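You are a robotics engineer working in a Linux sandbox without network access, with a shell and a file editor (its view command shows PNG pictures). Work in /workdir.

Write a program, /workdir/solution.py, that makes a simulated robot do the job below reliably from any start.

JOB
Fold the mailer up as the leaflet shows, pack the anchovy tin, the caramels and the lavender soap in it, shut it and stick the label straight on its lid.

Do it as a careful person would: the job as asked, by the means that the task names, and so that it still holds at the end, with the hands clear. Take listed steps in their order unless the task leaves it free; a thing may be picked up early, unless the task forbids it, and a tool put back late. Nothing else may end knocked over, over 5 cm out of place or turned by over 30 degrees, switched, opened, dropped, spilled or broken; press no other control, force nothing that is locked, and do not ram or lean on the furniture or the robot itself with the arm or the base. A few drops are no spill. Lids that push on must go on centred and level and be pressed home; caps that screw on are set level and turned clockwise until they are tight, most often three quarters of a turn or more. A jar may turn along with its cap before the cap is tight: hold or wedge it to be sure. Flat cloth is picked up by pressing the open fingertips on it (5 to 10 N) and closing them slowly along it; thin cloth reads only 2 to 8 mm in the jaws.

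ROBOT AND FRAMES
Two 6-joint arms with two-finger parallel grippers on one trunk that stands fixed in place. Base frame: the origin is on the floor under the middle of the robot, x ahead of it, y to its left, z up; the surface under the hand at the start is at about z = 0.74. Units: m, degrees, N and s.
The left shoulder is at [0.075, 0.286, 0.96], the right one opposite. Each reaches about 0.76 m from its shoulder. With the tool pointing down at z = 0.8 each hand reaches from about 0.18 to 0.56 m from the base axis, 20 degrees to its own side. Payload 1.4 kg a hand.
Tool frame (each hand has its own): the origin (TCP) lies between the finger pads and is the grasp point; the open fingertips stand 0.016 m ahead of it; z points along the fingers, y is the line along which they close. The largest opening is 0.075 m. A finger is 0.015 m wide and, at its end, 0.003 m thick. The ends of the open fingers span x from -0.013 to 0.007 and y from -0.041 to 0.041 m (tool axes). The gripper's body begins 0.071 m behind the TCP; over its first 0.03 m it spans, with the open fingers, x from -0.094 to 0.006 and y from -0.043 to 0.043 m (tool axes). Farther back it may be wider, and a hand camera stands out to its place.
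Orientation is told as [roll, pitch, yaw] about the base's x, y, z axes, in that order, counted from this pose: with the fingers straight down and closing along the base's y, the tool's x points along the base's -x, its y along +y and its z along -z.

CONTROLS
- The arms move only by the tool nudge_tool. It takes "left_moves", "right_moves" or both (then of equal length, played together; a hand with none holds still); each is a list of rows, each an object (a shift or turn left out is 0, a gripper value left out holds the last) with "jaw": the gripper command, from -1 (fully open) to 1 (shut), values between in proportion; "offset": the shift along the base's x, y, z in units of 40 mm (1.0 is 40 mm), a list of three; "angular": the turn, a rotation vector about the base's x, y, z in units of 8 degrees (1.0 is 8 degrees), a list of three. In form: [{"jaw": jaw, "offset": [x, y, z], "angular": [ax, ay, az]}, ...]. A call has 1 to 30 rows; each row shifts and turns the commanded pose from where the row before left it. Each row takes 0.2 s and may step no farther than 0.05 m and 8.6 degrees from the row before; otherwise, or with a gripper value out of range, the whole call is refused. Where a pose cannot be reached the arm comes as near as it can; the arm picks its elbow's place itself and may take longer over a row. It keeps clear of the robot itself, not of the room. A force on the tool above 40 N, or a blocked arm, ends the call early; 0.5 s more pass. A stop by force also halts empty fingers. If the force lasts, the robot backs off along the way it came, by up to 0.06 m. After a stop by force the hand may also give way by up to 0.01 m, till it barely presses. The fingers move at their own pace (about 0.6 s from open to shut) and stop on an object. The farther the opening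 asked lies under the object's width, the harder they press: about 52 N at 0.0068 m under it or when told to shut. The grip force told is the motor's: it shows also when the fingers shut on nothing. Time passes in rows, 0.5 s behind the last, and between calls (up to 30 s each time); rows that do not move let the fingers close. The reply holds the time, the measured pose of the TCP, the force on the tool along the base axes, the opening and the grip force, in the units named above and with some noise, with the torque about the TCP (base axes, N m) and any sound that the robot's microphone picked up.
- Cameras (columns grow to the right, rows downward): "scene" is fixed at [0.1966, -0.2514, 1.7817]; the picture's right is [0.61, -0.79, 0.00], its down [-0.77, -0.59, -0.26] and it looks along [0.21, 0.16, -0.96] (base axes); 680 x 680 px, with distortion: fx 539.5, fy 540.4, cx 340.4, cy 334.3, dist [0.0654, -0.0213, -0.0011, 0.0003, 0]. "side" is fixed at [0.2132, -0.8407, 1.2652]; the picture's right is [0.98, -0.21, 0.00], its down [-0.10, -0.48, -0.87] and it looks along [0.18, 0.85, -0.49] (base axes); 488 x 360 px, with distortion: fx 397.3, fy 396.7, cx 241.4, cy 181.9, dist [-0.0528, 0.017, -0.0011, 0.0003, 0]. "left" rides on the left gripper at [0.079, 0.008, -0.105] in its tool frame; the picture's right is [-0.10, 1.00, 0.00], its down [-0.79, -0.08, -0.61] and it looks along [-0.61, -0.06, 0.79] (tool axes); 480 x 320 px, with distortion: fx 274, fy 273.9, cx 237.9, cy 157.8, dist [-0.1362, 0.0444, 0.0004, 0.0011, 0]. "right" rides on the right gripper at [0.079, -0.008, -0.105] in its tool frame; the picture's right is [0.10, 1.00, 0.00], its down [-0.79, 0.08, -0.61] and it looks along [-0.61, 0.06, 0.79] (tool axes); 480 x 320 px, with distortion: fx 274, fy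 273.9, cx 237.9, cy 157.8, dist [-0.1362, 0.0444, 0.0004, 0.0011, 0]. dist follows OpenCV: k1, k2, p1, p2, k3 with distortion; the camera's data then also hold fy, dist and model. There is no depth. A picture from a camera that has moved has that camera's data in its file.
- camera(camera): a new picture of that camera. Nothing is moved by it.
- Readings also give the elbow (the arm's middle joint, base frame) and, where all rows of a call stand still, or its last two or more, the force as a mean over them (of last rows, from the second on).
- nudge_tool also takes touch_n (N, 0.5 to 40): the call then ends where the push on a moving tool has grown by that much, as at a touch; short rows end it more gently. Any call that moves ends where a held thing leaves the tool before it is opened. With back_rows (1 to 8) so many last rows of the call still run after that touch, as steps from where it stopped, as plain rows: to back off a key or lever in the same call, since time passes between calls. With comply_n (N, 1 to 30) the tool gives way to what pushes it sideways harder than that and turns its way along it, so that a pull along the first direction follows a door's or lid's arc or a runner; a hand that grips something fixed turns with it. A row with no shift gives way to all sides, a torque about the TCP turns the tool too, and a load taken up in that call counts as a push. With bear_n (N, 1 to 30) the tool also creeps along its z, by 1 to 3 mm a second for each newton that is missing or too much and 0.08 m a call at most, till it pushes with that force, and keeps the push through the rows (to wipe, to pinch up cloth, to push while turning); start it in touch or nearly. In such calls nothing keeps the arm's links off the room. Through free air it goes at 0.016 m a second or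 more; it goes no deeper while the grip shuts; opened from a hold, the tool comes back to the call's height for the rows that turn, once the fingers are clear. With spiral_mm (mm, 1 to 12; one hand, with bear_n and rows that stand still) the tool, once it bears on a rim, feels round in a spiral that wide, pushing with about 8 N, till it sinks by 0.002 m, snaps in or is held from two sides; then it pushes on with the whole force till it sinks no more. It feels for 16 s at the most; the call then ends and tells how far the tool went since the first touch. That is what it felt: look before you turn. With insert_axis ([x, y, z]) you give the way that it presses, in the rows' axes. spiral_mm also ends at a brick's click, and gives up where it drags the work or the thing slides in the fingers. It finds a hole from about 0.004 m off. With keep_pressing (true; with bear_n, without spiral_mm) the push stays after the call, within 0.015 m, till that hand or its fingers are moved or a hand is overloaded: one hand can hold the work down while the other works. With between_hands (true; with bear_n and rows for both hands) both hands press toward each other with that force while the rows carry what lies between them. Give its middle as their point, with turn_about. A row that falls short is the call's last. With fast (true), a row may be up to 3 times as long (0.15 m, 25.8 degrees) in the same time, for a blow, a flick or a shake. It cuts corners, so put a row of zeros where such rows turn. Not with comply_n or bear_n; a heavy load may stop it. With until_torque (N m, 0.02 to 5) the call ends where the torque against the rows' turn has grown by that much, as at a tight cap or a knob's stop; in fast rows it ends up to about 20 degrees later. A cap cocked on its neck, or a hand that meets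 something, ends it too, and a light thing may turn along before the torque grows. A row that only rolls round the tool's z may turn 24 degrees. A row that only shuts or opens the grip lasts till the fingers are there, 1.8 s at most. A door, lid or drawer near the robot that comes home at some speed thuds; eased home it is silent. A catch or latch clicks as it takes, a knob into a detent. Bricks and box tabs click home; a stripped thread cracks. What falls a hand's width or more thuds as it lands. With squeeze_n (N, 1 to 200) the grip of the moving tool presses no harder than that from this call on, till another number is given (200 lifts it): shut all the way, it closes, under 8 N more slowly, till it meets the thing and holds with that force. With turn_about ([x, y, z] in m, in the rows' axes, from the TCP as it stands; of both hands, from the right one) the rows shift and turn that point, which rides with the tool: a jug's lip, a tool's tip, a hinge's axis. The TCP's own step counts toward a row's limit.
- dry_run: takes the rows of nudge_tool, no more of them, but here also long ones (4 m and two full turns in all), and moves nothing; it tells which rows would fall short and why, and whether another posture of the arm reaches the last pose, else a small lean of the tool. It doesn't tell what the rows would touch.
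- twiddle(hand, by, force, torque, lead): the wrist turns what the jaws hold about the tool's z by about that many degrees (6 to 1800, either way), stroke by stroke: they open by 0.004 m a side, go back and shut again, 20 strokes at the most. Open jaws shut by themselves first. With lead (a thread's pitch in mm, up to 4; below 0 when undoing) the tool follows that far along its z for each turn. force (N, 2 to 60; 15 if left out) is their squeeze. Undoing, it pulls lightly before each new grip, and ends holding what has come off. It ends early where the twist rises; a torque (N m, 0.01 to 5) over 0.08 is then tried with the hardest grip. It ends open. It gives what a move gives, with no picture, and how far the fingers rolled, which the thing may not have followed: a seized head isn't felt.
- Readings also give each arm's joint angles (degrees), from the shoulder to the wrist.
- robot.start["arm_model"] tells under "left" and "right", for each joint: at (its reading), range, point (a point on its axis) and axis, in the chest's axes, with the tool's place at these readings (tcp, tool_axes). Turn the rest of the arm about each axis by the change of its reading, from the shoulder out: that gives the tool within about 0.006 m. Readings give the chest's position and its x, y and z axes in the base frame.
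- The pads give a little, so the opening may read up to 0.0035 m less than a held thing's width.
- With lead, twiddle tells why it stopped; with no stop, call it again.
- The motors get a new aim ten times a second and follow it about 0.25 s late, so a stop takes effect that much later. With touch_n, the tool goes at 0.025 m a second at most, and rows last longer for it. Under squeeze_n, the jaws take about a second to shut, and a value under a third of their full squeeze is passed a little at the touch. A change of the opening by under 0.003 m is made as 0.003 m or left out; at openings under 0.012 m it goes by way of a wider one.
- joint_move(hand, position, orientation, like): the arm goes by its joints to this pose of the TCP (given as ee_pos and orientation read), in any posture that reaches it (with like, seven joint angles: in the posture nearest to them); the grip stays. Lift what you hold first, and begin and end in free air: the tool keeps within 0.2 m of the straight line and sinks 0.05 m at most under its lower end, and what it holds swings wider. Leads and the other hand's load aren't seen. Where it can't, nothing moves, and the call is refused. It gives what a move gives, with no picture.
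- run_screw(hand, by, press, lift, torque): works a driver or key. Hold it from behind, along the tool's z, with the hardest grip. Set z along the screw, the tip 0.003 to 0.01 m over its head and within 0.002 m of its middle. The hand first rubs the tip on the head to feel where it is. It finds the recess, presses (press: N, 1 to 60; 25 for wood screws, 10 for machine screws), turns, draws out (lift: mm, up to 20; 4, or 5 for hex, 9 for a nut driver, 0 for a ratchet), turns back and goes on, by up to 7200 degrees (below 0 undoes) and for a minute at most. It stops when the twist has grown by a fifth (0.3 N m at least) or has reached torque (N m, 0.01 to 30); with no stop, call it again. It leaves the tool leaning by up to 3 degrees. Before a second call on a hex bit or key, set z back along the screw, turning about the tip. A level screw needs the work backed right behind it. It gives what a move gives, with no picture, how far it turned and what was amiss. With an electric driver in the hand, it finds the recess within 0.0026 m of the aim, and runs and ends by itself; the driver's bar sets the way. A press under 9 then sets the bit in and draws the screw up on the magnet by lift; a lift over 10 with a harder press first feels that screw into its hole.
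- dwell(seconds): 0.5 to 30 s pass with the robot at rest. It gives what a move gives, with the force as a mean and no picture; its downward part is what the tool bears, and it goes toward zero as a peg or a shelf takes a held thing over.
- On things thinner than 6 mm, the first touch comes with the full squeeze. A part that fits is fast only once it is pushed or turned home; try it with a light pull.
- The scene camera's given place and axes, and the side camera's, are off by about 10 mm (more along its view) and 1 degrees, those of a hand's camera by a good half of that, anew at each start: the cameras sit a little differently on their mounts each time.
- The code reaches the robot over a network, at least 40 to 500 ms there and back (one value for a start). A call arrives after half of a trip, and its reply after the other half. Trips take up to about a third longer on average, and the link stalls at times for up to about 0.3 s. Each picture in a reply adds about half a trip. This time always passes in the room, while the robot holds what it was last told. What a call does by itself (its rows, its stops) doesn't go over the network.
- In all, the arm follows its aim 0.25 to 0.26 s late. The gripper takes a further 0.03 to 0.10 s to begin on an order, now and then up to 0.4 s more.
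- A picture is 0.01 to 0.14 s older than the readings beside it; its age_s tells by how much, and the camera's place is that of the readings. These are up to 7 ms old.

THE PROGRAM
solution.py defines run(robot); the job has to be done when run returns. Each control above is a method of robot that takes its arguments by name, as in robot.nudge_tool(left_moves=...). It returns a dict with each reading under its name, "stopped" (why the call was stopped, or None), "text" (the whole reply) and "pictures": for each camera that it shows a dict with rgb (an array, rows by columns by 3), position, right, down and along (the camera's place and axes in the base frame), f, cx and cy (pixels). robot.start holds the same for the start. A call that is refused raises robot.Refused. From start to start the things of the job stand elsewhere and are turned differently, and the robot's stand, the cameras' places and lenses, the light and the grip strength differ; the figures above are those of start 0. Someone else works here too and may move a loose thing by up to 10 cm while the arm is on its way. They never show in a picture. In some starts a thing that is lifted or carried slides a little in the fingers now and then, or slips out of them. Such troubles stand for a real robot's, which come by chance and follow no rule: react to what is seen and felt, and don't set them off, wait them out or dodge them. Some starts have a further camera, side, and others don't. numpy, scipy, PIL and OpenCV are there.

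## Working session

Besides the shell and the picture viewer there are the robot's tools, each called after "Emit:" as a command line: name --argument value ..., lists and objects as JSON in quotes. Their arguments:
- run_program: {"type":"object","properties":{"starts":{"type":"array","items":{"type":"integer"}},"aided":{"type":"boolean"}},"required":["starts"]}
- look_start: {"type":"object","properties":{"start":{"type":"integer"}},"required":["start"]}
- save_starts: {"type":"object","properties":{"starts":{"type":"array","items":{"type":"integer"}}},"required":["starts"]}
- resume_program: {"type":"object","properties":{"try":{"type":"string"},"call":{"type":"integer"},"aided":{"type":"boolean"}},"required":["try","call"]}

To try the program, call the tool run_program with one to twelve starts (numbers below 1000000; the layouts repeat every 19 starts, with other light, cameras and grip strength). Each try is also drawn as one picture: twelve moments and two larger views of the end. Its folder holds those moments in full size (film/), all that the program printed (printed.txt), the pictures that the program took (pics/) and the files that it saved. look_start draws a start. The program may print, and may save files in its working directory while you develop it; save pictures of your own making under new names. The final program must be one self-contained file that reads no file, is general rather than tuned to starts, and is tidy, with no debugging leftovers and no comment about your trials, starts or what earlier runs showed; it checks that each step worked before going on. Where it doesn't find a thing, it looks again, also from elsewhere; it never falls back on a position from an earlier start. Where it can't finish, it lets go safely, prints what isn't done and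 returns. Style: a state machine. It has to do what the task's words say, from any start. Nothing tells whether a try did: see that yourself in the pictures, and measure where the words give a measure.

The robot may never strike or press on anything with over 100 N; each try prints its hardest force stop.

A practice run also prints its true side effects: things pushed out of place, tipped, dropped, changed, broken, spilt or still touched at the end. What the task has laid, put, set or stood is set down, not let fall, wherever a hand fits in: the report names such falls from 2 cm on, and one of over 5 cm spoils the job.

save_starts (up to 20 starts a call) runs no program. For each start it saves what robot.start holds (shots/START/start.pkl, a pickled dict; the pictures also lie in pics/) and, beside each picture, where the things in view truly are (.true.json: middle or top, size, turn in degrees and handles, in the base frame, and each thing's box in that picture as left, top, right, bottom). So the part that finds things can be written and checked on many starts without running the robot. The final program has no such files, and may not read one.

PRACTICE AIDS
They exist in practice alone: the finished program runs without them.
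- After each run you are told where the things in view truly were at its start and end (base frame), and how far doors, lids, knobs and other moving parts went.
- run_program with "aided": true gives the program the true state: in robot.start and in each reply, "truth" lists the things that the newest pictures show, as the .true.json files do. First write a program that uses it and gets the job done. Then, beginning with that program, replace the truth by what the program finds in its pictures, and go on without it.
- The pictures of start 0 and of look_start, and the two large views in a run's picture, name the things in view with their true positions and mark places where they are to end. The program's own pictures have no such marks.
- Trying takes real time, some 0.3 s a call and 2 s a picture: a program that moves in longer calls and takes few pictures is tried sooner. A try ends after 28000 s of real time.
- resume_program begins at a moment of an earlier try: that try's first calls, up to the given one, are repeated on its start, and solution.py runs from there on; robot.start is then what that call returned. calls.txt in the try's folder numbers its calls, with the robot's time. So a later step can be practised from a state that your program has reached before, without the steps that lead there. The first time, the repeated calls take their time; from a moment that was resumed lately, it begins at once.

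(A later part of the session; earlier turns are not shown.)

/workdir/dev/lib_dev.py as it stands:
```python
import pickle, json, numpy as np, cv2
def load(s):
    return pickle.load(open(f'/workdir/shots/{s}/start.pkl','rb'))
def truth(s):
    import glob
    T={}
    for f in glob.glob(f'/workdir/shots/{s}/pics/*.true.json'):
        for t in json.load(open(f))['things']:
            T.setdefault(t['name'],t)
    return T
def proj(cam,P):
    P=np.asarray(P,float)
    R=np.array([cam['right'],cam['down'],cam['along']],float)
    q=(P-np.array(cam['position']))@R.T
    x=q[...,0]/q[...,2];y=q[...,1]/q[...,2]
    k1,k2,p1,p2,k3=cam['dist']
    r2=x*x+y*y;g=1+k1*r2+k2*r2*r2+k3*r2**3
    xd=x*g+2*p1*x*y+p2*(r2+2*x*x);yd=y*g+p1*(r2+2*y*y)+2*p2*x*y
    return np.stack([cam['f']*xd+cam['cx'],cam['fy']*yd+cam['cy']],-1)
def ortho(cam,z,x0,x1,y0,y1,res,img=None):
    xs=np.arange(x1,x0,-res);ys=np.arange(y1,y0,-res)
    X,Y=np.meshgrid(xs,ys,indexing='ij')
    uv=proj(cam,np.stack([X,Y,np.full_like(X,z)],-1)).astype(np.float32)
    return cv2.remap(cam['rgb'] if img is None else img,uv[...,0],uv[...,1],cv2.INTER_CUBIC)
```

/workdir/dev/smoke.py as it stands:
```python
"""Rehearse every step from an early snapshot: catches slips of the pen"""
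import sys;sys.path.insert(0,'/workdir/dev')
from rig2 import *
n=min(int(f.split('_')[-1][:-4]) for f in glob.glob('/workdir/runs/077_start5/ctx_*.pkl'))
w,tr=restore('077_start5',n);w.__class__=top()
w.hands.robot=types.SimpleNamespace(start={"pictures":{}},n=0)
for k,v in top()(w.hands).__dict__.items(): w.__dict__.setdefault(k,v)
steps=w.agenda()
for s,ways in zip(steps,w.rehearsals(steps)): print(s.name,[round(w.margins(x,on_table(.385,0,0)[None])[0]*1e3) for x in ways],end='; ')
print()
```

```bash
cd /workdir; cat src/z_job.py; cat dev/devrun.py; cat dev/rig2.py
```

```text
# ---------------------------------------------------------------- the job

# A step: whether it is done, its moves, the choices of arguments for them, and how far creases may be folded afterwards.
Step = namedtuple("Step", "name done moves ways ranges")
ATTEMPTS, MISHAPS = 7, 30
# For each kind of crease: its first and its greatest fold, the angle to which it should spring back, and the least that will do.
FOLDS = {"back": (156, 162, 90, 74), "front": (158, 164, 90, 74), "ear": (142, 158, 86, 66), "wing": (155, 165, 92, 74),
         "tuck": (105, 125, 55, 38)}


class Job(Planner):
    """The state machine. Each state is a method that gives the next state."""

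    def __init__(self, hands):
        super().__init__(hands)
        self.step, self.way, self.attempts, self.mishaps, self.surveyed = None, None, Counter(), 0, False

    def further(self, crease):
        """How far to fold a crease for it to spring back as it should."""
        first, most, aim, _ = FOLDS[crease.split()[-1]]
        last = self.folds.get(crease, 0.0)
        return first if last < first else min(last + max(aim - self.angles[crease], 0.0) / 0.55, most)

    def stays(self, crease, short):
        """Whether a crease is no more than so many degrees short of its angle, or will do and can't be folded farther."""
        _, most, aim, least = FOLDS[crease.split()[-1]]
        return self.angles[crease] > (least if self.folds.get(crease, 0.0) >= most else aim - short)

    def agenda(self):
        """The steps in their order."""
        a, further, stays, sides = self.angles, self.further, self.stays, ("right", "left")
        begun = bool(self.locked) or max(a[c] for c in CREASES if "ear" in c) > 30
        back = {("back",): (20, 116), ("lid",): (-16, 24), **{(h + " wing",): (-8, 32) for h in HANDS},
                **{(h + " back ear",): (-24, 12) for h in HANDS}}
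        steps = [Step("crease the front and back walls", min(a["front"], a["back"]) > 24, "crease_walls", [(h,) for h in sides],
                      {("back",): (0, 72), ("front",): (0, 72)}),
                 Step("raise the back wall", a["back"] > 43, "overfold_back", [(h, 105) for h in HANDS], back),
                 Step("stand the back wall up", begun or stays("back", 5), "overfold_back", [(h, further("back")) for h in HANDS], back),
                 Step("stand the front wall up", begun or stays("front", 5), "overfold_front", [(h, further("front")) for h in sides],
                      {("front",): (20, 116), **{(h + " front ear",): (-24, 12) for h in HANDS}})]
        for hand, end in (("right", "front"), ("left", "front"), ("right", "back"), ("left", "back")):
            ear = f"{hand} {end} ear"
            steps.append(Step(f"fold the {ear} in", a[hand + " outer"] > 35 or stays(ear, 11), "fold_ear",
                              [(hand, end, further(ear))], {(ear,): (-20, 120)}))
        for hand in sides:
            bends = {(hand + " outer",): (0, 96), (hand + " top", hand + " inner"): (0, 30)}
            steps.append(Step(f"raise the {hand} side", a[hand + " outer"] > 35, "raise_side", [(hand,)], bends))
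            steps.append(Step(f"roll the {hand} side in", hand in self.locked, "roll_side", [(hand, twist) for twist in (8, 15)],
                              {(hand + " outer",): (0, 96), (hand + " top",): (0, 92), (hand + " inner",): (0, 116),
                               ("front",): (68, 96), ("back",): (68, 96),
                               **{(f"{OTHER[hand]} {end} ear",): (40, 108) for end in ("front", "back")}}))
        steps += [Step(f"pack the {name}", name in self.stowed, "pack", [(name,)], {}) for name in GOODS]
        steps.append(Step("draw the goods off the walls", self.huddled, "huddle", [()], {}))
        for hand in sides:
            wing = hand + " wing"
            steps.append(Step(f"fold the {wing} in", a["lid"] > 60 or stays(wing, 11), "fold_wing", [(hand, further(wing))],
                              {("lid",): (-20, 28), (wing,): (0, 120)}))
        steps.append(Step("crease the tuck flap", a["lid"] > 60 or stays("tuck", 10), "crease_tuck", [(further("tuck"),)],
                          {("lid",): (-20, 28), ("tuck",): (0, 100)}))
        steps.append(Step("shut the lid", "lid" in self.square, "shut_lid", [(110,)], {("lid",): (0, 96)}))
        steps.append(Step("stick the label on", self.labelled, "stick_label", [self.label_grip()], {}))
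        return steps

    def withdraw(self, hand):
        """Ease any push, let go of the card, and draw back; a load stays in the jaws."""
        arm = self.hands[hand]
        if hand in self.loads and self.hands.carrying and not self.holding(self.carried):
            self.release(hand, 0.075)
        self.hands.ease(hand)
        if hand not in self.loads and arm.opening > 0.0015:
            self.hands.grip(hand, jaws_at(min(arm.opening + 0.02, 0.075)), squeeze_n=200)
        arm.contact, router = TIP, self.router(hand)
        if arm.tip[2] < TABLE + 0.14:
            ways = [shifted(arm.goal, 0.07 * unit(way)) for way in (-arm.goal[:3, 2], UP - arm.goal[:3, 2], UP, arm.points[0] - arm.tip)]
            self.hands.go(hand, max(ways, key=lambda T: router.room(line(arm.goal, T, 0.01)).sum()), step=0.012)

    # ------------------------------------------------------------ states

    def surveying(self):
        self.survey()
        self.surveyed = True
        return "choosing"

    def choosing(self):
        self.step = next((step for step in self.agenda() if not step.done), None)
        if self.step is None:
            return "finishing"
        self.attempts[self.step.name] += 1
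        return "arranging" if self.attempts[self.step.name] <= ATTEMPTS else "finishing"

    def arranging(self):
        attempts = self.attempts[self.step.name]
        enough = np.inf if self.way is None else LEAST * (attempts - 1.5 if self.loads else max(1, attempts))
        self.way = self.arrange([step for step in self.agenda() if not step.done], enough)
        return "working"

    def working(self):
        self.trace(f"== {self.step.name} {self.way}")
        getattr(self, self.step.moves)(*self.way)
        return "checking"

    def checking(self):
        for hand in HANDS:
            self.park(hand)
        self.expect(self.check(self.step.ranges, 0.005), "the mailer can't be seen")
        if self.step.moves == "roll_side" and self.attempts[self.step.name] > 1 and self.angles[self.way[0] + " outer"] > 82:
            self.lock(self.way[0])
        if self.step.moves == "shut_lid" and "lid" in self.square:
            self.check_lid()
        return "choosing"

    def recovering(self):
        """Get the hands clear, and find out how things stand."""
        self.mishaps += 1
        if self.mishaps > MISHAPS:
            return "finishing"
        if not self.surveyed:
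            return "surveying"
        for move in (self.withdraw, self.park):
            for hand in sorted(HANDS, key=lambda h: h == self.holder):
                with suppress(Trouble):
                    move(hand)
        if not self.reassess(self.step.ranges):
            self.seek(["mailer"])
        loose = [name for name in GOODS if name not in self.stowed and not (self.hands.carrying and name == self.carried)]
        if self.step.moves == "pack" and self.attempts[self.step.name] > 1:
            self.sight.heights.pop(self.way[0], None)
        lost = [thing for thing in ["feeder"] * (not self.peeled) + loose if not self.locate(thing, 0.003)]
        if lost:
            self.seek(lost)
        return "choosing"

    def finishing(self):
        for hand in HANDS:
            with suppress(Trouble, self.hands.robot.Refused):
                if hand in self.loads:
                    self.put_back(hand)
                self.rise(hand, 0.1)
                self.park(hand) if self.surveyed else self.stand_aside(hand)
        left = [step.name for step in self.agenda() if not step.done] if self.surveyed else ["find the things"]
        print("Not done: " + "; ".join(left) if left else "The mailer is folded, packed, shut and labelled.")

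    def advance(self, state):
        """Go through one state. Gives the next, or None at the end."""
        try:
            return getattr(self, state)()
        except Exception as trouble:
            print(f"While {state}: {trouble}")
            self.trace("caught")
            if self.step and (isinstance(trouble, Moved) or state == "arranging"):
                self.attempts[self.step.name] -= 0.75 if isinstance(trouble, Moved) else 0.5
            return None if state == "finishing" else "recovering"


def run(robot):
    job, state = Job(Hands(robot)), "surveying"
    while state:
        state = job.advance(state)
"""Development harness: loads src/*.py into one namespace, logs calls, snapshots for resuming."""
import glob, pickle, sys, types, os, numpy as np
def load_src():
    if 'sol' in sys.modules: return sys.modules['sol']
    m=types.ModuleType('sol');sys.modules['sol']=m
    for f in sorted(glob.glob('/workdir/src/*.py')):
        exec(compile(open(f).read(),f,'exec'),m.__dict__)
    return m
S=load_src()
np.set_printoptions(precision=1,suppress=True,linewidth=200)
class Spy:
    """Wraps the robot: counts calls, keeps truth, logs."""
    def __init__(s,robot,n=0):
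        s._r=robot;s.start=robot.start;s.Refused=robot.Refused;s.n=n;s.log=open('log.pkl','wb');s.truth={t['name']:t for t in robot.start.get('truth',[])};s.fresh=set(s.truth);s.hook=None
    def __getattr__(s,name):
        def f(**kw):
            r=getattr(s._r,name)(**kw);s.n+=1
            for t in r.get('truth',[]): s.truth[t['name']]=t
            s.fresh={t['name'] for t in r.get('truth',[])}
            for t in r.get('truth',[]):
                w=t['name'].split()
                if w[-1]=='ear' and f'mailer {w[2]} wall' not in s.fresh and f'mailer {w[2]} wall' in s.truth and abs(t['axis'][2])>0.3:
                    a=np.array(t['axis'])*np.sign(t['axis'][2]);n=f'mailer {w[2]} wall';y=np.radians(s.truth['mailer']['yaw']+90)
                    s.truth[n]={**s.truth[n],'now':np.degrees(np.arctan2(a[2],(a[0]*np.cos(y)+a[1]*np.sin(y))*(1 if w[2]=='back' else -1)))};s.fresh.add(n)
            pickle.dump(dict(n=s.n,name=name,kw=kw,r={k:v for k,v in r.items() if k!='pictures'}),s.log);s.log.flush()
            if r.get('stopped'): print(f'   [{s.n}] STOPPED',r['stopped'])
            for l in r['text'].split('\n'):
                if l.split(':')[0] in ('sound','heard','sounds','note') or 'short' in l: print(f'   [{s.n}] >>',l[:200])
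            return r
        return f
    def angles(s):
        ab=lambda n:''.join(w[0] for w in n.split()[1:]).upper()
        return ' '.join(f"{ab(n)}={t['now']:.0f}{'' if n in s.fresh else '?'}" for n,t in sorted(s.truth.items()) if 'now' in t and abs(t['now'])>2.5)
    def box(s):
        m=s.truth.get('mailer');return m and '%.0f %.0f %.0f y%.0f t%.0f'%(*np.array(m['centre'])*1e3,m['yaw']+90,m['tilt'])
def snap(obj,hands):
    spy=hands.robot;hands.robot=None
    pickle.dump(obj,open(f'ctx_{spy.n}.pkl','wb'));hands.robot=spy
    print(f'--- snapshot at call {spy.n}')
def restore(run,n):
    return pickle.load(open(glob.glob(f'/workdir/runs/{run}')[0]+f'/ctx_{n}.pkl','rb'))
def show(hs,h,msg='',B=None):
    a=hs[h];B=np.eye(4) if B is None else B
    tip=S.place(S.inverse(B),a.tip)*1e3;m=a.miss()
    print(f"[{hs.robot.n}] {msg} {h[0]} tip {tip} miss {B[:3,:3].T@m[:3]*1e3} felt {B[:3,:3].T@a.felt()} | {hs.robot.angles()} | {hs.robot.box()}")
def TOP():
    c=S.Folder
    while c.__subclasses__(): c=c.__subclasses__()[0]
    return c

def stream(path):
    out=[];f=open(path,'rb')
    while True:
        try: out.append(pickle.load(f))
        except EOFError: break
    return out[0] if len(out)==1 and isinstance(out[0],list) else out
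"""Harness for the vision-driven program: tracing against truth, snapshots, look logs."""
from devrun import *
from sol import *
import time,copy,traceback
cv2.setNumThreads(1)
NAMES={'mailer front wall':'front','mailer back wall':'back','mailer lid':'lid','mailer tuck flap':'tuck'}
for h in HANDS:
    NAMES.update({f'mailer {h} front ear':f'{h} front ear',f'mailer {h} back ear':f'{h} back ear',f'mailer {h} lid wing':f'{h} wing',f'mailer {h} outer wall':f'{h} outer',f'mailer {h} wall top':f'{h} top',f'mailer {h} inner wall':f'{h} inner'})
AB={n:(''.join(w[0] for w in n.split()).upper()) for n in CREASES}
def true_pose(spy,n):
    t=spy.truth.get('label' if n=='feeder' else n)
    return t and on_table(*t['centre'][:2],t['yaw']+90*(n in('mailer','feeder','label')))
def _trace(self,text,hand=None,tip=TIP):
    spy=getattr(self.hands,'robot',None)
    if spy is None: return
    s=''
    if text=='caught':
        if not isinstance(sys.exc_info()[1],Trouble): traceback.print_exc(file=sys.stdout)
        return
    if hand:
        a=self.hands[hand];I=inverse(self.box)
        s=f" {hand[0]} {place(I@a.pose,tip)*1e3} miss {(place(I@a.goal,tip)-place(I@a.pose,tip))*1e3} felt {I[:3,:3]@a.felt()}"
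    print(f"  [{spy.n}] {text}{s}")
Worker.trace=_trace
_view=Sight.view
def view(self,camera,picture=None):
    v=_view(self,camera,picture);spy=self.hands.robot;v.n=getattr(spy,'n',0)
    if hasattr(spy,'fresh'): v.fresh=set(spy.fresh)
    return v
Sight.view=view
_locate=Worker.locate
def locate(self,thing,stirred=0.0,slack={},anywhere=False):
    spy=self.hands.robot
    if spy is None: return _locate(self,thing,stirred,slack,anywhere)
    rec=(thing,stirred,slack,self.sight.state.copy(),self.sight.doubt.astype(np.float32),dict(self.sight.heights),self.sight.root,dict(self.angles),[v.n for v in self.views])
    for v in self.views:
        if v.n not in spy.views:
            w=copy.copy(v);w.rgb=cv2.imencode('.png',np.clip(v.rgb*150,0,255).astype(np.uint8))[1];w.hidden=cv2.imencode('.png',v.hidden.astype(np.uint8))[1];w.shades={};spy.views[v.n]=1;pickle.dump(('view',v.n,w),spy.looks)
    t0=time.time();ok=_locate(self,thing,stirred,slack,anywhere);fresh=set().union(*[v.fresh for v in self.views]);pickle.dump(('look',spy.n,rec,spy.truth,fresh),spy.looks);spy.looks.flush()
    s=f"  [{spy.n}] SEE {thing} {'' if ok else 'UNSEEN'}"
    if thing in self.sight.heights:
        P=self.sight.pose(thing);T=true_pose(spy,thing) if thing!='feeder' or not getattr(self,'peeled',0) else None;s+=' %.0f %.0f y%.1f'%(*P[:2,3]*1e3,heading(P))
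        if T is not None: s+=' err %.0f %.0f %.1f'%(*(P-T)[:2,3]*1e3,wrap(heading(P)-heading(T),180 if thing in GOODS else 360))
    if thing=='mailer':
        tr={NAMES[n]:t['now'] for n,t in spy.truth.items() if n in NAMES and n in fresh};last=spy.__dict__.setdefault('lastA',{})
        for c,a in self.angles.items():
            if abs(a-last.get(c,0))>2 or (c in tr and abs(a-tr[c])>4): s+=f" {AB[c]}={a:.0f}"+(f"({tr[c]:.0f})" if c in tr else '');last[c]=a
    print(s,'%.1fs'%(time.time()-t0));return ok
Worker.locate=locate
def top():
    return getattr(S,'Job',Worker)
def begin(robot,run=None,n=0):
    spy=Spy(robot,n);spy.views={};spy.looks=open('looks.pkl','wb');pickle.dump(('start',robot.start),spy.looks);sys.stdout=open('trace.txt','w',buffering=1)
    if run is None: w=top()(Hands(spy))
    else:
        w,tr=restore(run,n);w.__class__=top();w.hands.robot=spy;spy.truth={**tr,**spy.truth};w.views=[]
        if 'rolled' in w.__dict__: w.square=set();w.locked=set();[w.lock(h) for h in w.__dict__.pop('rolled')]
        for k,v in top()(w.hands).__dict__.items(): w.__dict__.setdefault(k,v)
        if isinstance(w.stowed,set): w.stowed={n:w.bed(n) for n in w.stowed}
    return w,spy
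def keep(w):
    v=w.views;w.views=[];st=w.__dict__.pop('step',None);snap((w,w.hands.robot.truth),w.hands);w.views=v;w.step=st
def drive(w,state='choosing',until=None,most=99,mishaps=3,tries=3):
    """Run the state machine; stop before a step whose name holds `until`."""
    spy=w.hands.robot;n=0;n0=spy.n;t0=time.time()
    try:
        while state:
            if state=='choosing' and spy.n>n0: keep(w)
            if state=='recovering' and w.mishaps>=mishaps or state=='arranging' and w.attempts[w.step.name]>tries: break
            if state=='arranging':
                n+=1
                if n>most or until and until in w.step.name: break
            if hasattr(w,'advance'): state=w.advance(state)
            else: state=getattr(w,state)()
    except Exception: traceback.print_exc(file=sys.stdout)
    finally: print('END',state,spy.n,'%.0fs'%(time.time()-t0),time.strftime('%H:%M'),spy.angles(),'|',spy.box());finish(spy)
_init=Trouble.__init__
def _ti(s,*a): _init(s,*a);print('  !!',*a,[f.name for f in traceback.extract_stack()][-6:-1])
Trouble.__init__=_ti
def finish(spy):
    import resource
    print('cpu %.0fs mem %dMB'%(time.process_time(),resource.getrusage(0).ru_maxrss/1024));sys.stdout.flush();sys.stdout=sys.__stdout__
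```

```bash
cd /workdir/dev; cat col3.py; timeout 500 python col3.py 2>&1 | tail -20; python smoke.py 2>&1 | tail -3
```

```text
"""Detector on all saved starts: search score, share, error; scene camera alone"""
import sys;sys.path.insert(0,'/workdir/dev')
from devrun import *
from sol import *
from lib_dev import load,truth
import json,time
from multiprocessing import Pool
cv2.setNumThreads(1)
VAR=sys.argv[1] if len(sys.argv)>1 else ''
if VAR: exec(open(VAR).read())
THINGS=os.environ.get('TH','anchovy tin,caramels,lavender soap,feeder,leaflet').split(',')
def one(s):
    St=load(s);T=truth(s)
    rb=types.SimpleNamespace(start=St)
    w=Worker(Hands(rb));out={}
    w.views=[w.sight.view(c,St['pictures'][c]) for c in w.sight.cameras if c=='scene' or os.environ.get('ALL')]
    sc=[]
    f=w.sight.find
    def find(*a,**k):
        r=f(*a,**k);sc.append(r);return r
    w.sight.find=find
    for n in ['mailer']+THINGS:
        if n=='leaflet':
            w.search(n);out[n]=(sc[-1][1],0,0,0,1);continue
        w.marks=[]
        sh=w.locate(n,0.004,anywhere=True)
        t=T.get('label' if n=='feeder' else n)
        if t is None: continue
        p=sc[-1][0]
        e=length(w.sight.pose(n)[:2,3]-t['centre'][:2])*1e3 if sh else -1
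        se=length(p[:2,3]-t['centre'][:2])*1e3 if p is not None else 999
        v=w.views[0];vis=v.clear(v.pixels(w.sight.camera(v,w.sight.state)[0],np.array(t['centre'])+np.array([[0,0,0],[.03,0,0],[-.03,0,0],[0,.03,0],[0,-.03,0]]))).mean()
        out[n]=(sc[-1][1],sh,e,se,vis)
    return s,out
if __name__=='__main__':
    R=dict(Pool(2).map(one,range(79)))
    for n in ['mailer']+THINGS:
        L=[(s,*r[n]) for s,r in R.items() if n in r]
        vis=[l for l in L if l[5]==1 or n=='mailer']
        print(n,len(vis),'score pct',np.round(np.percentile([l[1] for l in vis],[0,5,25,50])*100),'share',np.round(np.percentile([l[2] for l in vis],[0,5,25,50])*100))
        print('   worst:',' '.join('%d:%.2f/%.2f/e%.0f/%.0f'%l[:5] for l in sorted(vis,key=lambda l:min(l[1],l[2] or l[1]*(n=='leaflet')))[:7]))
        print('   false:',' '.join('%d:%.2f/%.2f/e%.0f/%.0f'%l[:5] for l in sorted([l for l in L if l[4]>45],key=lambda l:-l[1])[:6]))
mailer 79 score pct [30. 44. 60. 72.] share [ 0.  0. 88. 89.]
   worst: 4:0.30/0.00/e-1/15 42:0.42/0.00/e-1/10 61:0.41/0.00/e-1/16 70:0.44/0.00/e-1/5 78:0.44/0.00/e-1/14 12:0.46/0.89/e21/28 0:0.46/0.90/e8/4
   false: 
anchovy tin 49 score pct [62. 78. 89. 90.] share [46. 59. 81. 84.]
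   worst: 24:0.62/0.46/e15/15 64:0.78/0.52/e6/9 72:0.89/0.55/e17/16 75:0.90/0.66/e14/14 37:0.89/0.69/e19/21 49:0.91/0.69/e17/16 11:0.76/0.83/e18/18
   false: 54:0.44/0.00/e-1/348 60:0.23/0.00/e-1/512 41:0.20/0.00/e-1/502 74:0.19/0.00/e-1/468 36:0.18/0.00/e-1/468 23:0.17/0.00/e-1/182
caramels 46 score pct [63. 80. 91. 93.] share [70. 90. 90. 90.]
   worst: 48:0.63/0.90/e15/13 17:0.65/0.90/e15/15 76:0.80/0.70/e24/23 30:0.80/0.90/e25/25 66:0.89/0.90/e16/14 33:0.89/0.90/e12/11 44:0.90/0.90/e5/6
   false: 10:0.23/0.00/e-1/51 12:0.19/0.00/e-1/53 54:0.18/0.00/e-1/570 21:0.17/0.00/e-1/211 2:0.16/0.00/e-1/239 23:0.16/0.00/e-1/167
lavender soap 52 score pct [69. 79. 85. 87.] share [90. 90. 90. 90.]
   worst: 54:0.69/0.90/e23/24 11:0.78/0.90/e19/20 21:0.79/0.90/e21/22 40:0.79/0.90/e5/4 10:0.79/0.90/e11/11 44:0.81/0.90/e1/0 35:0.81/0.90/e8/9
   false: 51:0.17/0.00/e-1/127 14:0.16/0.00/e-1/846 12:0.16/0.00/e-1/503 61:0.16/0.00/e-1/568 43:0.16/0.00/e-1/504 65:0.16/0.00/e-1/200
feeder 71 score pct [64. 71. 80. 83.] share [70. 77. 83. 84.]
   worst: 45:0.64/0.85/e11/10 60:0.64/0.90/e13/16 12:0.66/0.90/e26/27 68:0.68/0.83/e14/13 40:0.77/0.70/e5/4 11:0.73/0.90/e21/22 19:0.79/0.76/e15/15
   false: 22:0.30/0.00/e-1/258
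leaflet 79 score pct [23. 36. 45. 47.] share [0. 0. 0. 0.]
   worst: 60:0.23/0.00/e0/0 33:0.30/0.00/e0/0 68:0.34/0.00/e0/0 40:0.36/0.00/e0/0 2:0.36/0.00/e0/0 24:0.37/0.00/e0/0 9:0.39/0.00/e0/0
   false: 
crease the front and back walls [8, 8]; raise the back wall [51, 33]; stand the back wall up [56, 42]; stand the front wall up [36, 28]; fold the right front ear in [34]; fold the left front ear in [31]; fold the right back ear in [33]; fold the left back ear in [39]; raise the right side [40]; roll the right side in [41, 41]; raise the left side [62]; roll the left side in [42, 42]; pack the anchovy tin [60]; pack the caramels [60]; pack the lavender soap [62]; draw the goods off the walls [62]; fold the right wing in [44]; fold the left wing in [54]; crease the tuck flap [28]; shut the lid [15]; stick the label on [27]; 
```

```bash
cd /workdir; cat src/a_motion.py src/b_mailer.py
```

```text
import re
from collections import Counter, namedtuple
from contextlib import suppress
from types import SimpleNamespace

import numpy as np
import cv2
from scipy.spatial.transform import Rotation

HANDS = ("left", "right")
SIDE = {"left": 1.0, "right": -1.0}
OTHER = {"left": "right", "right": "left"}
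TABLE = 0.74
OPEN, SHUT = -1.0, 1.0


class Trouble(Exception):
    """A step that could not be done."""


class Overload(Trouble):
    """The robot has stopped a move that pushed too hard."""


# ---------------------------------------------------------------- geometry

def length(v):
    return np.linalg.norm(v, axis=-1)


def unit(v):
    v = np.asarray(v, float)
    return v / length(v)[..., None]


def turn(v):
    """Rotation matrix of a rotation vector."""
    return cv2.Rodrigues(np.asarray(v, float))[0]


def rx(degrees):
    return turn([np.radians(degrees), 0, 0])


def ry(degrees):
    return turn([0, np.radians(degrees), 0])


def rz(degrees):
    return turn([0, 0, np.radians(degrees)])


def frame(p=(0, 0, 0), R=np.eye(3)):
    T = np.eye(4)
    T[:3, :3] = R
    T[:3, 3] = p
    return T


def inverse(T):
    return frame(-T[:3, :3].T @ T[:3, 3], T[:3, :3].T)


def place(T, points):
    """Points as moved by a pose, or by each of a stack of poses."""
    shift = T[..., :3, 3] if T.ndim == 2 or np.ndim(points) == 1 else T[..., None, :3, 3]
    return np.asarray(points, float) @ np.swapaxes(T[..., :3, :3], -1, -2) + shift


def gap(A, B):
    """Shift and rotation vector that lead from pose B to pose A."""
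    R = A[:3, :3] @ B[:3, :3].T
    axis = np.array([R[2, 1] - R[1, 2], R[0, 2] - R[2, 0], R[1, 0] - R[0, 1]]) / 2
    sine = np.sqrt(axis @ axis)
    angle = np.arctan2(sine, (np.trace(R) - 1) / 2)
    if angle > 3.0:
        return np.r_[A[:3, 3] - B[:3, 3], Rotation.from_matrix(R).as_rotvec()]
    return np.r_[A[:3, 3] - B[:3, 3], axis * (angle / sine if sine > 1e-9 else 1.0)]


def moved(T, step):
    return frame(T[:3, 3] + step[:3], turn(step[3:]) @ T[:3, :3])


def shifted(T, shift):
    return frame(T[:3, 3] + shift, T[:3, :3])


def wrap(degrees, period=360.0):
    return (degrees + period / 2) % period - period / 2


def heading(T):
    return np.degrees(np.arctan2(T[1, 0], T[0, 0]))


def on_table(x, y, yaw):
    return frame([x, y, TABLE], rz(yaw))


DOWN = np.diag([-1.0, 1.0, -1.0])
TIP = np.array([0.001, 0.0, 0.016])


def aim(yaw=0.0, ahead=0.0, leftward=0.0):
    """Tool axes: fingers down, turned by yaw, then swung so that they point ahead and to the left."""
    return turn(np.radians([leftward, -ahead, 0])) @ rz(yaw) @ DOWN


def tip_at(point, R, tip=TIP):
    """The tool pose that puts a point of the tool, by default its tip, on a point."""
    return frame(np.asarray(point, float) - R @ tip, R)


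def attitude(R):
    """The angles of aim that give these tool axes."""
    axis = np.cross([0, 0, -1.0], R[:, 2])
    sine = np.linalg.norm(axis)
    swing = axis * (np.arctan2(sine, -R[2, 2]) / sine if sine > 1e-9 else 1.0)
    return np.array([heading(turn(-swing) @ R @ DOWN), -np.degrees(swing[1]), np.degrees(swing[0])])


def line(A, B, step=0.03, swing=5.0):
    """Poses from A to B with the tip on a straight line; the wrist never turns round the back."""
    a, b = place(A, TIP), place(B, TIP)
    first, change = attitude(A[:3, :3]), attitude(B[:3, :3]) - attitude(A[:3, :3])
    n = int(max(1, np.ceil(np.linalg.norm(b - a) / step), np.ceil(np.linalg.norm(change * [0.7, 1, 1]) / swing)))
    return [tip_at(a + (b - a) * k / n, aim(*(first + change * k / n))) for k in range(1, n + 1)]


# ---------------------------------------------------------------- arms

JOINTS = [0, 1, 3, 4, 5, 6]
WRIST = np.array([-0.044, 0.0, -0.1663, 1.0])  # where the last two axes meet, in the tool's frame
FRICTION = np.radians([0.35, 1.35, 1.15, 0.85, 0.8, 0.85])
SAG = np.radians([0.0, 0.0, 0.3, -0.1, 0.0, 0.0])
STIFFNESS = np.array([80.0, 80, 80, 10, 10, 10])
WRIST_SAG = np.radians([0, 0, 0, 1.0, 1.5, 0])
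# Errors of an arm: joint zeros, gear ratios, give under weight, backlash, foot, camera mount.
ERROR_SIZES = np.r_[[0.03] * 6, [0.012] * 6, [0, 0.002, 0.003, 0.01, 0.01, 0], [0.002] * 6,
                    [0.003] * 3, [0.006] * 3, [0.005] * 3, [0.01] * 3] + 1e-9


class Arm:
    """Kinematics of one arm, its calibration, and the state of its command."""

    contact = TIP
    adrift = False
    leash = 0.078  # a tool that ends a call much farther than this from its command, unless it pushes hard, counts as blocked

    def __init__(self, name, start):
        model, chest = start["arm_model"][name], np.array(start["chest position"])
        self.name = name
        self.zero = np.radians(model["at"])[JOINTS]
        self.limits = np.radians(model["range"])[JOINTS]
        self.points = np.array(model["point"])[JOINTS] + chest
        self.axes = np.array([unit(model["axis"][j]) for j in JOINTS])
        self.lines = np.stack([np.c_[self.points, np.ones(6)], np.c_[self.axes, np.zeros(6)]], -1)
        self.twists = np.zeros((6, 4, 4))
        self.twists[:, :3, :3] = np.cross(self.axes[:, None], -np.eye(3))
        self.twists[:, :3, 3] = np.cross(self.points, self.axes)
        self.tool = frame(model["tcp"] + chest, Rotation.from_matrix(np.transpose(model["tool_axes"])).as_matrix())
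        self.middle = np.radians([30, 35, 85, 55, 90, 0])
        self.errors = np.zeros(len(ERROR_SIZES))
        self.lead = np.c_[-SAG, FRICTION]
        self.doubt = np.tile(np.eye(2) * np.radians(0.4) ** 2, (6, 1, 1))
        self.read(start)
        self.restart()

    def chain(self, q):
        """The tool's pose, and a point and the direction of each joint's axis; q may be a stack."""
        angles = (q - self.zero)[..., None, None]
        turns = np.eye(4) + np.sin(angles) * self.twists + (1 - np.cos(angles)) * (self.twists @ self.twists)
        for j in range(1, 6):
            turns[..., j, :, :] = turns[..., j - 1, :, :] @ turns[..., j, :, :]
        lines = turns @ self.lines
        return turns[..., 5, :, :] @ self.tool, lines[..., :3, 0], lines[..., :3, 1]

    def posture(self, T):
        """The joints, elbow up, for a stack of poses; beyond its reach the elbow comes out below zero."""
        T = inverse(self.foot(self.errors)) @ T
        s, z = SIDE[self.name], T[..., :3, 2]
        wrist = T[..., :3, :] @ WRIST - [0.06, s * 0.3, 0.96]
        swing = np.arctan2(wrist[..., 1], wrist[..., 0])
        ahead = np.stack([np.cos(swing), np.sin(swing), 0 * swing], -1)
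        across = np.stack([-np.sin(swing), np.cos(swing), 0 * swing], -1)
        pitch = np.arctan2(-z[..., 2], (z * ahead).sum(-1))
        out = (wrist * ahead).sum(-1) - 0.02 - 0.074 * np.cos(pitch)
        up = wrist[..., 2] + 0.074 * np.sin(pitch)
        upper, fore, kink = 0.264, np.hypot(0.245, 0.06), np.arctan2(0.06, 0.245)
        cosine = (out ** 2 + up ** 2 - upper ** 2 - fore ** 2) / (2 * upper * fore)
        bend = np.arccos(np.clip(cosine, -1, 1))
        shoulder = np.arctan2(out, up) - np.arctan2(fore * np.sin(bend), upper + fore * np.cos(bend))
        elbow = bend + kink - 3 * np.maximum(cosine - 1, 0)
        top = ahead * np.sin(pitch)[..., None] + np.cos(pitch)[..., None] * [0, 0, 1.0]
        roll = np.arctan2((T[..., :3, 1] * top).sum(-1), -(T[..., :3, 0] * top).sum(-1))
        sway = np.arcsin(np.clip((z * across).sum(-1), -1, 1))
        return np.stack([-s * swing, shoulder, elbow, pitch - shoulder - elbow + np.pi / 2, np.pi / 2 + s * sway, -s * roll], -1)

    def jacobian(self, q):
        T, points, axes = self.chain(q)
        r = T[:3, 3] - points
        return T, np.vstack([(axes[:, [1, 2, 0]] * r[:, [2, 0, 1]] - axes[:, [2, 0, 1]] * r[:, [1, 2, 0]]).T, axes.T])

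    def weight(self, q):
        """Rough torque of the arm's weight about each joint."""
        T, points, axes = self.chain(q)
        centres = np.vstack([points[0], (points[1:5] + points[2:6]) / 2, place(T, [-0.035, 0, -0.11])])
        masses = 9.81 * np.array([0, 1.4, 1.0, 0.45, 0.4, 0.7])
        moments = np.cumsum((centres * masses[:, None])[::-1], 0)[::-1] - points * np.cumsum(masses[::-1])[::-1, None]
        return axes[:, 1] * moments[:, 0] - axes[:, 0] * moments[:, 1]

    def joint_errors(self, errors, q, weight, play):
        return errors[:6] + errors[6:12] * (q - self.middle) + errors[12:18] * weight + errors[18:24] * play

    @staticmethod
    def foot(errors):
        return frame(errors[24:27], turn(errors[27:30]))

    def true_pose(self, errors, q, weight, play):
        return self.foot(errors) @ self.chain(q + self.joint_errors(errors, q, weight, play))[0]

    def recalibrate(self, errors):
        """Take new errors; the arm stays where it is."""
        self.errors = errors
        self.goal = self.true_pose(errors, self.goal_q, self.weight(self.goal_q), 0)

    def solve(self, T):
        """Joint readings at which the tool truly has the pose T."""
        q, T = self.posture(T), inverse(self.foot(self.errors)) @ T
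        if self.room(q) > -10:
            now, J = self.jacobian(q)
            q = q + np.linalg.solve(J.T @ J + 1e-6 * np.eye(6), J.T @ gap(T, now))
        return q - self.joint_errors(self.errors, q - self.errors[:6], self.weight(q), 0)

    def room(self, q):
        """Degrees left to the nearest joint limit, or to the stretched elbow."""
        return np.degrees(np.minimum(np.minimum(q - self.limits[:, 0], self.limits[:, 1] - q).min(-1), q[..., 2] - np.radians(20)))

    def slack(self, q):
        """Room (m) to the end of the reach and to the joints' limits, where a degree counts as 3 mm."""
        return np.minimum((self.room(q - self.errors[:6]) - 2.5) * 0.003, 0.516 * (1 - np.cos((q[..., 2] - 0.24) / 2)) - 0.008)

    def read(self, reply):
        R = Rotation.from_euler("xyz", reply[self.name + "_orientation"], degrees=True).as_matrix() @ DOWN
        self.read_pose = frame(reply[self.name + "_ee_pos"], R)
        q = np.radians(reply[self.name + "_joint angles"])[JOINTS]
        T, J = self.jacobian(q)
        trust = np.array([10, 10, 10, 1, 1, 1.0])
        J = J * trust[:, None]
        self.q = q + np.linalg.solve(J.T @ J + np.eye(6), J.T @ (gap(self.read_pose, T) * trust))
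        self.opening = reply[self.name + "_opening"]
        self.force = np.array(reply[self.name + "_ft_force"])

    @property
    def pose(self):
        return self.true_pose(self.errors, self.q, self.weight(self.q), self.play)

    @property
    def tip(self):
        return place(self.pose, TIP)

    def restart(self):
        """Take the command to stand where the arm is."""
        self.command, self.goal_q = self.read_pose.copy(), self.q.copy()
        self.play, self.push, self.before = np.zeros(6), np.zeros(3), self.q.copy()
        self.goal = self.pose

    def wanted(self):
        return self.goal_q - self.errors[18:24] * self.play

    def order(self, last=True):
        """The command that leads the joints by their friction, their sag and the push that is asked.

        The last of a call leads less where it has to; friction then keeps the push up.
        """
        q, push = self.wanted(), length(self.push)
        lead = self.lead[:, 0] + self.play * self.lead[:, 1] - WRIST_SAG * self.weight(q)
        give = self.levers(q).T @ self.push / STIFFNESS
        shares, (T, J) = np.linspace(0, 1, 41), self.jacobian(q)
        trails = (lead + np.outer(shares, give)) @ J[:3].T
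        allowed = length(trails) < 0.048 + 0.0037 * push
        if last:
            allowed &= length(trails + (T - self.goal)[:3, 3]) < self.leash + 0.004 * max(0.0, push - 8)
        give *= shares[allowed].max(initial=0.0)
        return self.chain(np.clip(q + lead + give, self.limits[:, 0] + 0.04, self.limits[:, 1] - 0.04))[0]

    def levers(self, q):
        T, points, axes = self.chain(q)
        return np.cross(axes, place(T, self.contact) - points).T

    def felt(self):
        """The force with which the tip pushes, from how far the joints are held back."""
        levers = self.levers(self.q)
        torque = (self.wanted() - self.q) * STIFFNESS + levers.T @ self.push
        trust = 1 / (FRICTION * STIFFNESS)
        return np.linalg.lstsq(levers.T * trust[:, None], torque * trust, rcond=None)[0]

    def plan(self, path, push=None):
        """The commands for a path of true poses; push is one force to ramp to, or one for each pose."""
        push = np.zeros(3) if push is None else np.asarray(push, float)
        pushes = push if push.ndim == 2 else np.linspace(self.push, push, len(path) + 1)[1:]
        joints, commands = [self.solve(T) for T in path], []
        if self.room(np.array(joints)).min() < min(1.5, self.room(self.goal_q) - 0.5):
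            raise Trouble(f"the {self.name} hand can't reach {np.round(path[-1][:3, 3], 3)}")
        for T, q, self.push in zip(path, joints, pushes):
            self.play = np.clip(self.play + (q - self.goal_q) / np.radians(0.15), -1, 1)
            self.goal, self.goal_q = T, q
            commands.append(self.order(last=False))
        return commands if np.allclose(commands[-1], self.order()) else commands + commands[-1:] + [self.order()]

    def learn(self):
        """After a move in free air: refine by how much each joint has to be led."""
        miss, went = self.wanted() - self.q, self.q - self.before
        drift = np.radians(0.04 + 0.15 * min(1.0, np.abs(went).max() / 0.3)) ** 2
        for j in range(6):
            self.doubt[j] += np.eye(2) * drift
            sliding = went[j] * self.play[j] > np.radians(0.15)
            if abs(self.play[j]) > 0.9 and (sliding or miss[j] * self.play[j] > 0) and abs(miss[j]) < 0.05:
                row = np.array([1.0, self.play[j]])
                gain = self.doubt[j] @ row / (row @ self.doubt[j] @ row + np.radians(0.13) ** 2)
                self.lead[j] = np.clip(self.lead[j] + gain * miss[j], [-0.017, 0.0], [0.017, 0.044])
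                self.doubt[j] -= np.outer(gain, row @ self.doubt[j])

    def correct(self):
        """The command that takes up what the joints still lack."""
        miss = self.wanted() - self.q
        self.play = np.where(np.abs(miss) > np.radians([0.1, 0.15, 0.15, 0.25, 0.25, 0.4]), np.sign(miss), self.play)
        return self.order()

    def miss(self):
        return gap(self.goal, self.pose)


class Hands:
    """Moves both arms along paths of true tool poses."""

    carrying = False

    def __init__(self, robot):
        self.robot = robot
        self.arms = {h: Arm(h, robot.start) for h in HANDS}
        self.reply = robot.start
        self.heard = ""

    def __getitem__(self, hand):
        return self.arms[hand]

    def call(self, tool, **arguments):
        reply = getattr(self.robot, tool)(**arguments)
        self.heard += "".join(row for row in reply["text"].splitlines() if row.startswith("heard"))
        if "left_ee_pos" in reply:
            self.reply = reply
            for arm in self.arms.values():
                arm.read(reply)
        return reply

    def send(self, commands, jaws=None, free=False, **options):
        """Play lists of commands, one for each hand that moves; free says that they end in free air."""
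        count = max(len(c) for c in commands.values())
        commands = {h: [self[h].command] + c + c[-1:] * (count - len(c)) for h, c in commands.items()}
        jaws = {h: np.pad(np.atleast_1d(j), (0, count), "edge") for h, j in (jaws or {}).items() if j is not None}
        rows = []
        for k in range(count):
            steps = {h: gap(c[k + 1], c[k]) for h, c in commands.items()}
            parts = int(max(max(length(s[:3]) / 0.048, length(s[3:]) / 0.145) for s in steps.values())) + 1
            rows += [{h: (s / parts, {"jaw": float(jaws[h][k])} if h in jaws else {}) for h, s in steps.items()}] * parts
        for h in commands:
            self[h].before = self[h].q.copy()
        while rows:
            played = self.play(rows[:30], **options)
            if played is None:
                if max(length(gap(c[-1], self[h].command) * [1, 1, 1, 0.2, 0.2, 0.2]) for h, c in commands.items()) > 0.04:
                    raise Trouble("an arm fell short of its path")
                break
            rows = rows[played:]
        for h in commands:
            if free and not self[h].adrift:
                self[h].learn()

    def play(self, rows, **options):
        """Play rows, each a step and a jaw for the hands that move. Gives how many are done, or None if one fell short.

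        Card that springs from between the fingers stops the arms, and so does a push that takes too long a lead;
        they then take up their commands again.
        """
        reply = self.call("nudge_tool", **{h + "_moves": [{"offset": (row[h][0][:3] / 0.04).tolist(), **row[h][1],
                                                           "angular": (np.degrees(row[h][0][3:]) / 8).tolist()} for row in rows]
                                           for h in rows[0]}, **options)
        stop = reply["stopped"]
        short = re.search(r"(\w+) hand out of reach.*?row (\d+).*?short by ([\d.]+) m", reply["text"])
        last = re.search(r"row (\d+)", stop or "")
        played = int(last[1] if last else short[2] if short else len(rows))
        for h in rows[0]:
            for k, row in enumerate(rows[:played], 1):
                lost = float(short[3]) if short and short[1] == h and k == played else 0.0
                self[h].command = moved(self[h].command, row[h][0] * max(0.0, 1 - lost / (length(row[h][0][:3]) + 1e-9)))
        for h, arm in self.arms.items():
            arm.adrift |= bool(stop or short and h in rows[0])
        strained = [arm for h, arm in self.arms.items() if f"({h} hand): the arm was blocked" in (stop or "")
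                    and played == len(rows) < 30 and length(arm.push) > 4 and arm.leash > 0.06]
        if stop and not strained and (self.carrying or "left the tool" not in stop):
            for arm in self.arms.values():
                arm.restart()
            raise (Overload if "passed its limit" in stop else Trouble)(stop)
        if stop:
            for arm in strained:
                arm.leash -= 0.007
                arm.command = arm.order()
            commands = {h: [arm.command] * 2 for h, arm in self.arms.items()}
            for arm in self.arms.values():
                arm.command = arm.read_pose.copy()
            self.send(commands)
        return None if short and not stop else played

    def ease(self, hand):
        """Take the lead out of the command: the hand stays where it is, and pushes no more."""
        arm, command = self[hand], self[hand].command
        arm.restart()
        arm.command = command
        self.send({hand: line(command, arm.order(), 0.015) + [arm.order()] * 2})

    def anchor(self, hand):
        """In free air: make sure that the command stands where it is thought to."""
        arm = self[hand]
        angles = Rotation.from_matrix(arm.command[:3, :3] @ DOWN).as_euler("xyz", degrees=True)
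        try:
            self.call("joint_move", hand=hand, position=arm.command[:3, 3].tolist(), orientation=angles.tolist(),
                      like=self.reply[hand + "_joint angles"])
            arm.adrift = False
        except self.robot.Refused:
            arm.adrift = True

    def follow(self, paths, jaws=None, rest=0, pushes=None, **options):
        commands = {h: self[h].plan(path, (pushes or {}).get(h)) for h, path in paths.items()}
        self.send({h: c + c[-1:] * rest for h, c in commands.items()}, jaws, **options)

    def go(self, hand, *poses, step=0.03, jaw=None, rest=0, push=None, **options):
        """Straight lines through the poses, slowly over the last stretch."""
        path = [self[hand].goal]
        for T in poses:
            path += line(path[-1], T, step)
        path[-1:] = line(path[-2], path[-1], 0.0101)
        self.follow({hand: path[1:]}, {hand: jaw}, rest, {hand: push}, **options)

    def press(self, hand, push, rows=3):
        """Stay, and push with this force."""
        self.follow({hand: [self[hand].goal] * rows}, pushes={hand: push})

    def settle(self, hand, within=0.0012, tries=3):
        """In free air: correct the command till the tip is where it should be."""
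        arm = self[hand]
        for _ in range(tries):
            miss = arm.miss()
            if np.linalg.norm(miss[:3]) < within and np.linalg.norm(miss[3:]) < 0.015:
                break
            self.send({hand: [arm.correct()] * 2}, free=True)

    def limber(self):
        """Rock all joints a little, to learn their friction."""
        middle = {h: np.clip(arm.goal_q, arm.limits[:, 0] + 0.12, arm.limits[:, 1] - 0.12) for h, arm in self.arms.items()}
        for sign in (1, -1, 1, -1):
            paths = {}
            for h, arm in self.arms.items():
                end = middle[h] + sign * np.radians([2, 2, -2, 2, 2, 2])
                paths[h] = [arm.true_pose(arm.errors, q, arm.weight(q), 0) for q in np.linspace(arm.goal_q, end, 5)[1:]]
            self.follow(paths, rest=1, free=True)

    def grip(self, hand, jaw, **options):
        self.send({hand: [self[hand].command] * 2}, {hand: jaw}, **options)

    def picture(self, camera):
        return self.call("camera", camera=camera)["pictures"][camera]


# ---------------------------------------------------------------- the things
# The mailer's own frame: origin under the middle of the floor panel, x toward the lid, y to the left, z up.

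CARD = 0.0028
UP = np.array([0.0, 0.0, 1.0])


def mirrored(half):
    return half + [(x, -y) for x, y in half[::-1]]


def cut_blank():
    """Each panel as (parent, point on its crease, direction away from the crease, outline on the flat blank)."""
    notch = [(-120.8 + 11 * np.cos(a), 11 * np.sin(a)) for a in np.radians([22, 56, 90])]
    tuck = [(236.8, 81.5), (274, 81.5), (286, 77), (292.8, 62)]
    ear = [(61, 95), (61, 148), (103.5, 148), (117.8, 122.5), (119, 95)]
    wing = [(124, 87.5), (128, 100), (136.8, 112), (173.5, 140), (210.5, 140), (229.5, 87.5)]
    panels = {
        "floor": (None, (0, 0), (1, 0), mirrored([(-59, 98.3), (59, 98.3)])),
        "front": ("floor", (-59, 0), (-1, 0), mirrored(notch + [(-120.8, 95), (-59, 95)])),
        "back": ("floor", (59, 0), (1, 0), mirrored([(59, 95), (122.2, 95)])),
        "lid": ("back", (122.2, 0), (1, 0), mirrored([(122.2, 87.5), (236.8, 87.5)])),
        "tuck": ("lid", (236.8, 0), (1, 0), mirrored(tuck)),
    }
    for hand, s in SIDE.items():
        sided = {
            "front ear": ("front", 95, [(-x, y) for x, y in ear]),
            "back ear": ("back", 95, ear),
            "wing": ("lid", 87.5, wing),
            "outer": ("floor", 98.3, [(-59.8, 98.3), (-59.8, 161.3), (59.8, 161.3), (59.8, 98.3)]),
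            "top": (hand + " outer", 161.3, [(-56, 161.3), (-56, 168.2), (56, 168.2), (56, 161.3)]),
            "inner": (hand + " top", 168.2, [(-56, 168.2), (-53, 227), (53, 227), (56, 168.2)]),
        }
        for name, (parent, crease, outline) in sided.items():
            panels[f"{hand} {name}"] = (parent, (0, s * crease), (0, s), [(x, s * y) for x, y in outline])
    return {name: (parent, np.r_[np.array(point) / 1000, CARD / 2], np.r_[out, 0.0], np.array(outline) / 1000)
            for name, (parent, point, out, outline) in panels.items()}


PANELS = cut_blank()


def folded(angles):
    """For each panel, the pose that takes points of the flat blank to their folded place."""
    poses = {None: np.eye(4)}
    for name, (parent, point, out, _) in PANELS.items():
        R = turn(np.array([out[1], -out[0], 0]) * np.radians(angles.get(name, 0.0)))
        poses[name] = poses[parent] @ frame(point - R @ point, R)
    return poses


def hinges(panel):
    """The creases between a panel and the floor."""
    return [] if panel == "floor" else [panel] + hinges(PANELS[panel][0])


def rectangle(length, width):
    return np.array([(1, 1), (-1, 1), (-1, -1), (1, -1)]) * [length / 2, width / 2]


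CREASES = [name for name in PANELS if name != "floor"]
# Each good is lowered a little aside of its bed, clear of the one before, and leans away from the nearest side wall.
GOODS = {
    "anchovy tin": {"size": (0.092, 0.048, 0.018), "hand": "left", "bed": 0.049, "aside": 0.0, "lean": 10},
    "caramels": {"size": (0.085, 0.042, 0.018), "hand": "left", "bed": -0.004, "aside": -0.009, "lean": 0},
    "lavender soap": {"size": (0.062, 0.040, 0.018), "hand": "right", "bed": -0.053, "aside": -0.006, "lean": -10},
}
LABEL = rectangle(0.092, 0.091)  # in the feeder's frame, whose x points from the label's free end into the feeder
FEEDER, FEEDER_TOP = rectangle(0.118, 0.12) + [0.036, 0], 0.075
LEAFLET = frame(R=ry(-59))  # the sheet, in the frame of the middle of its lower edge
```

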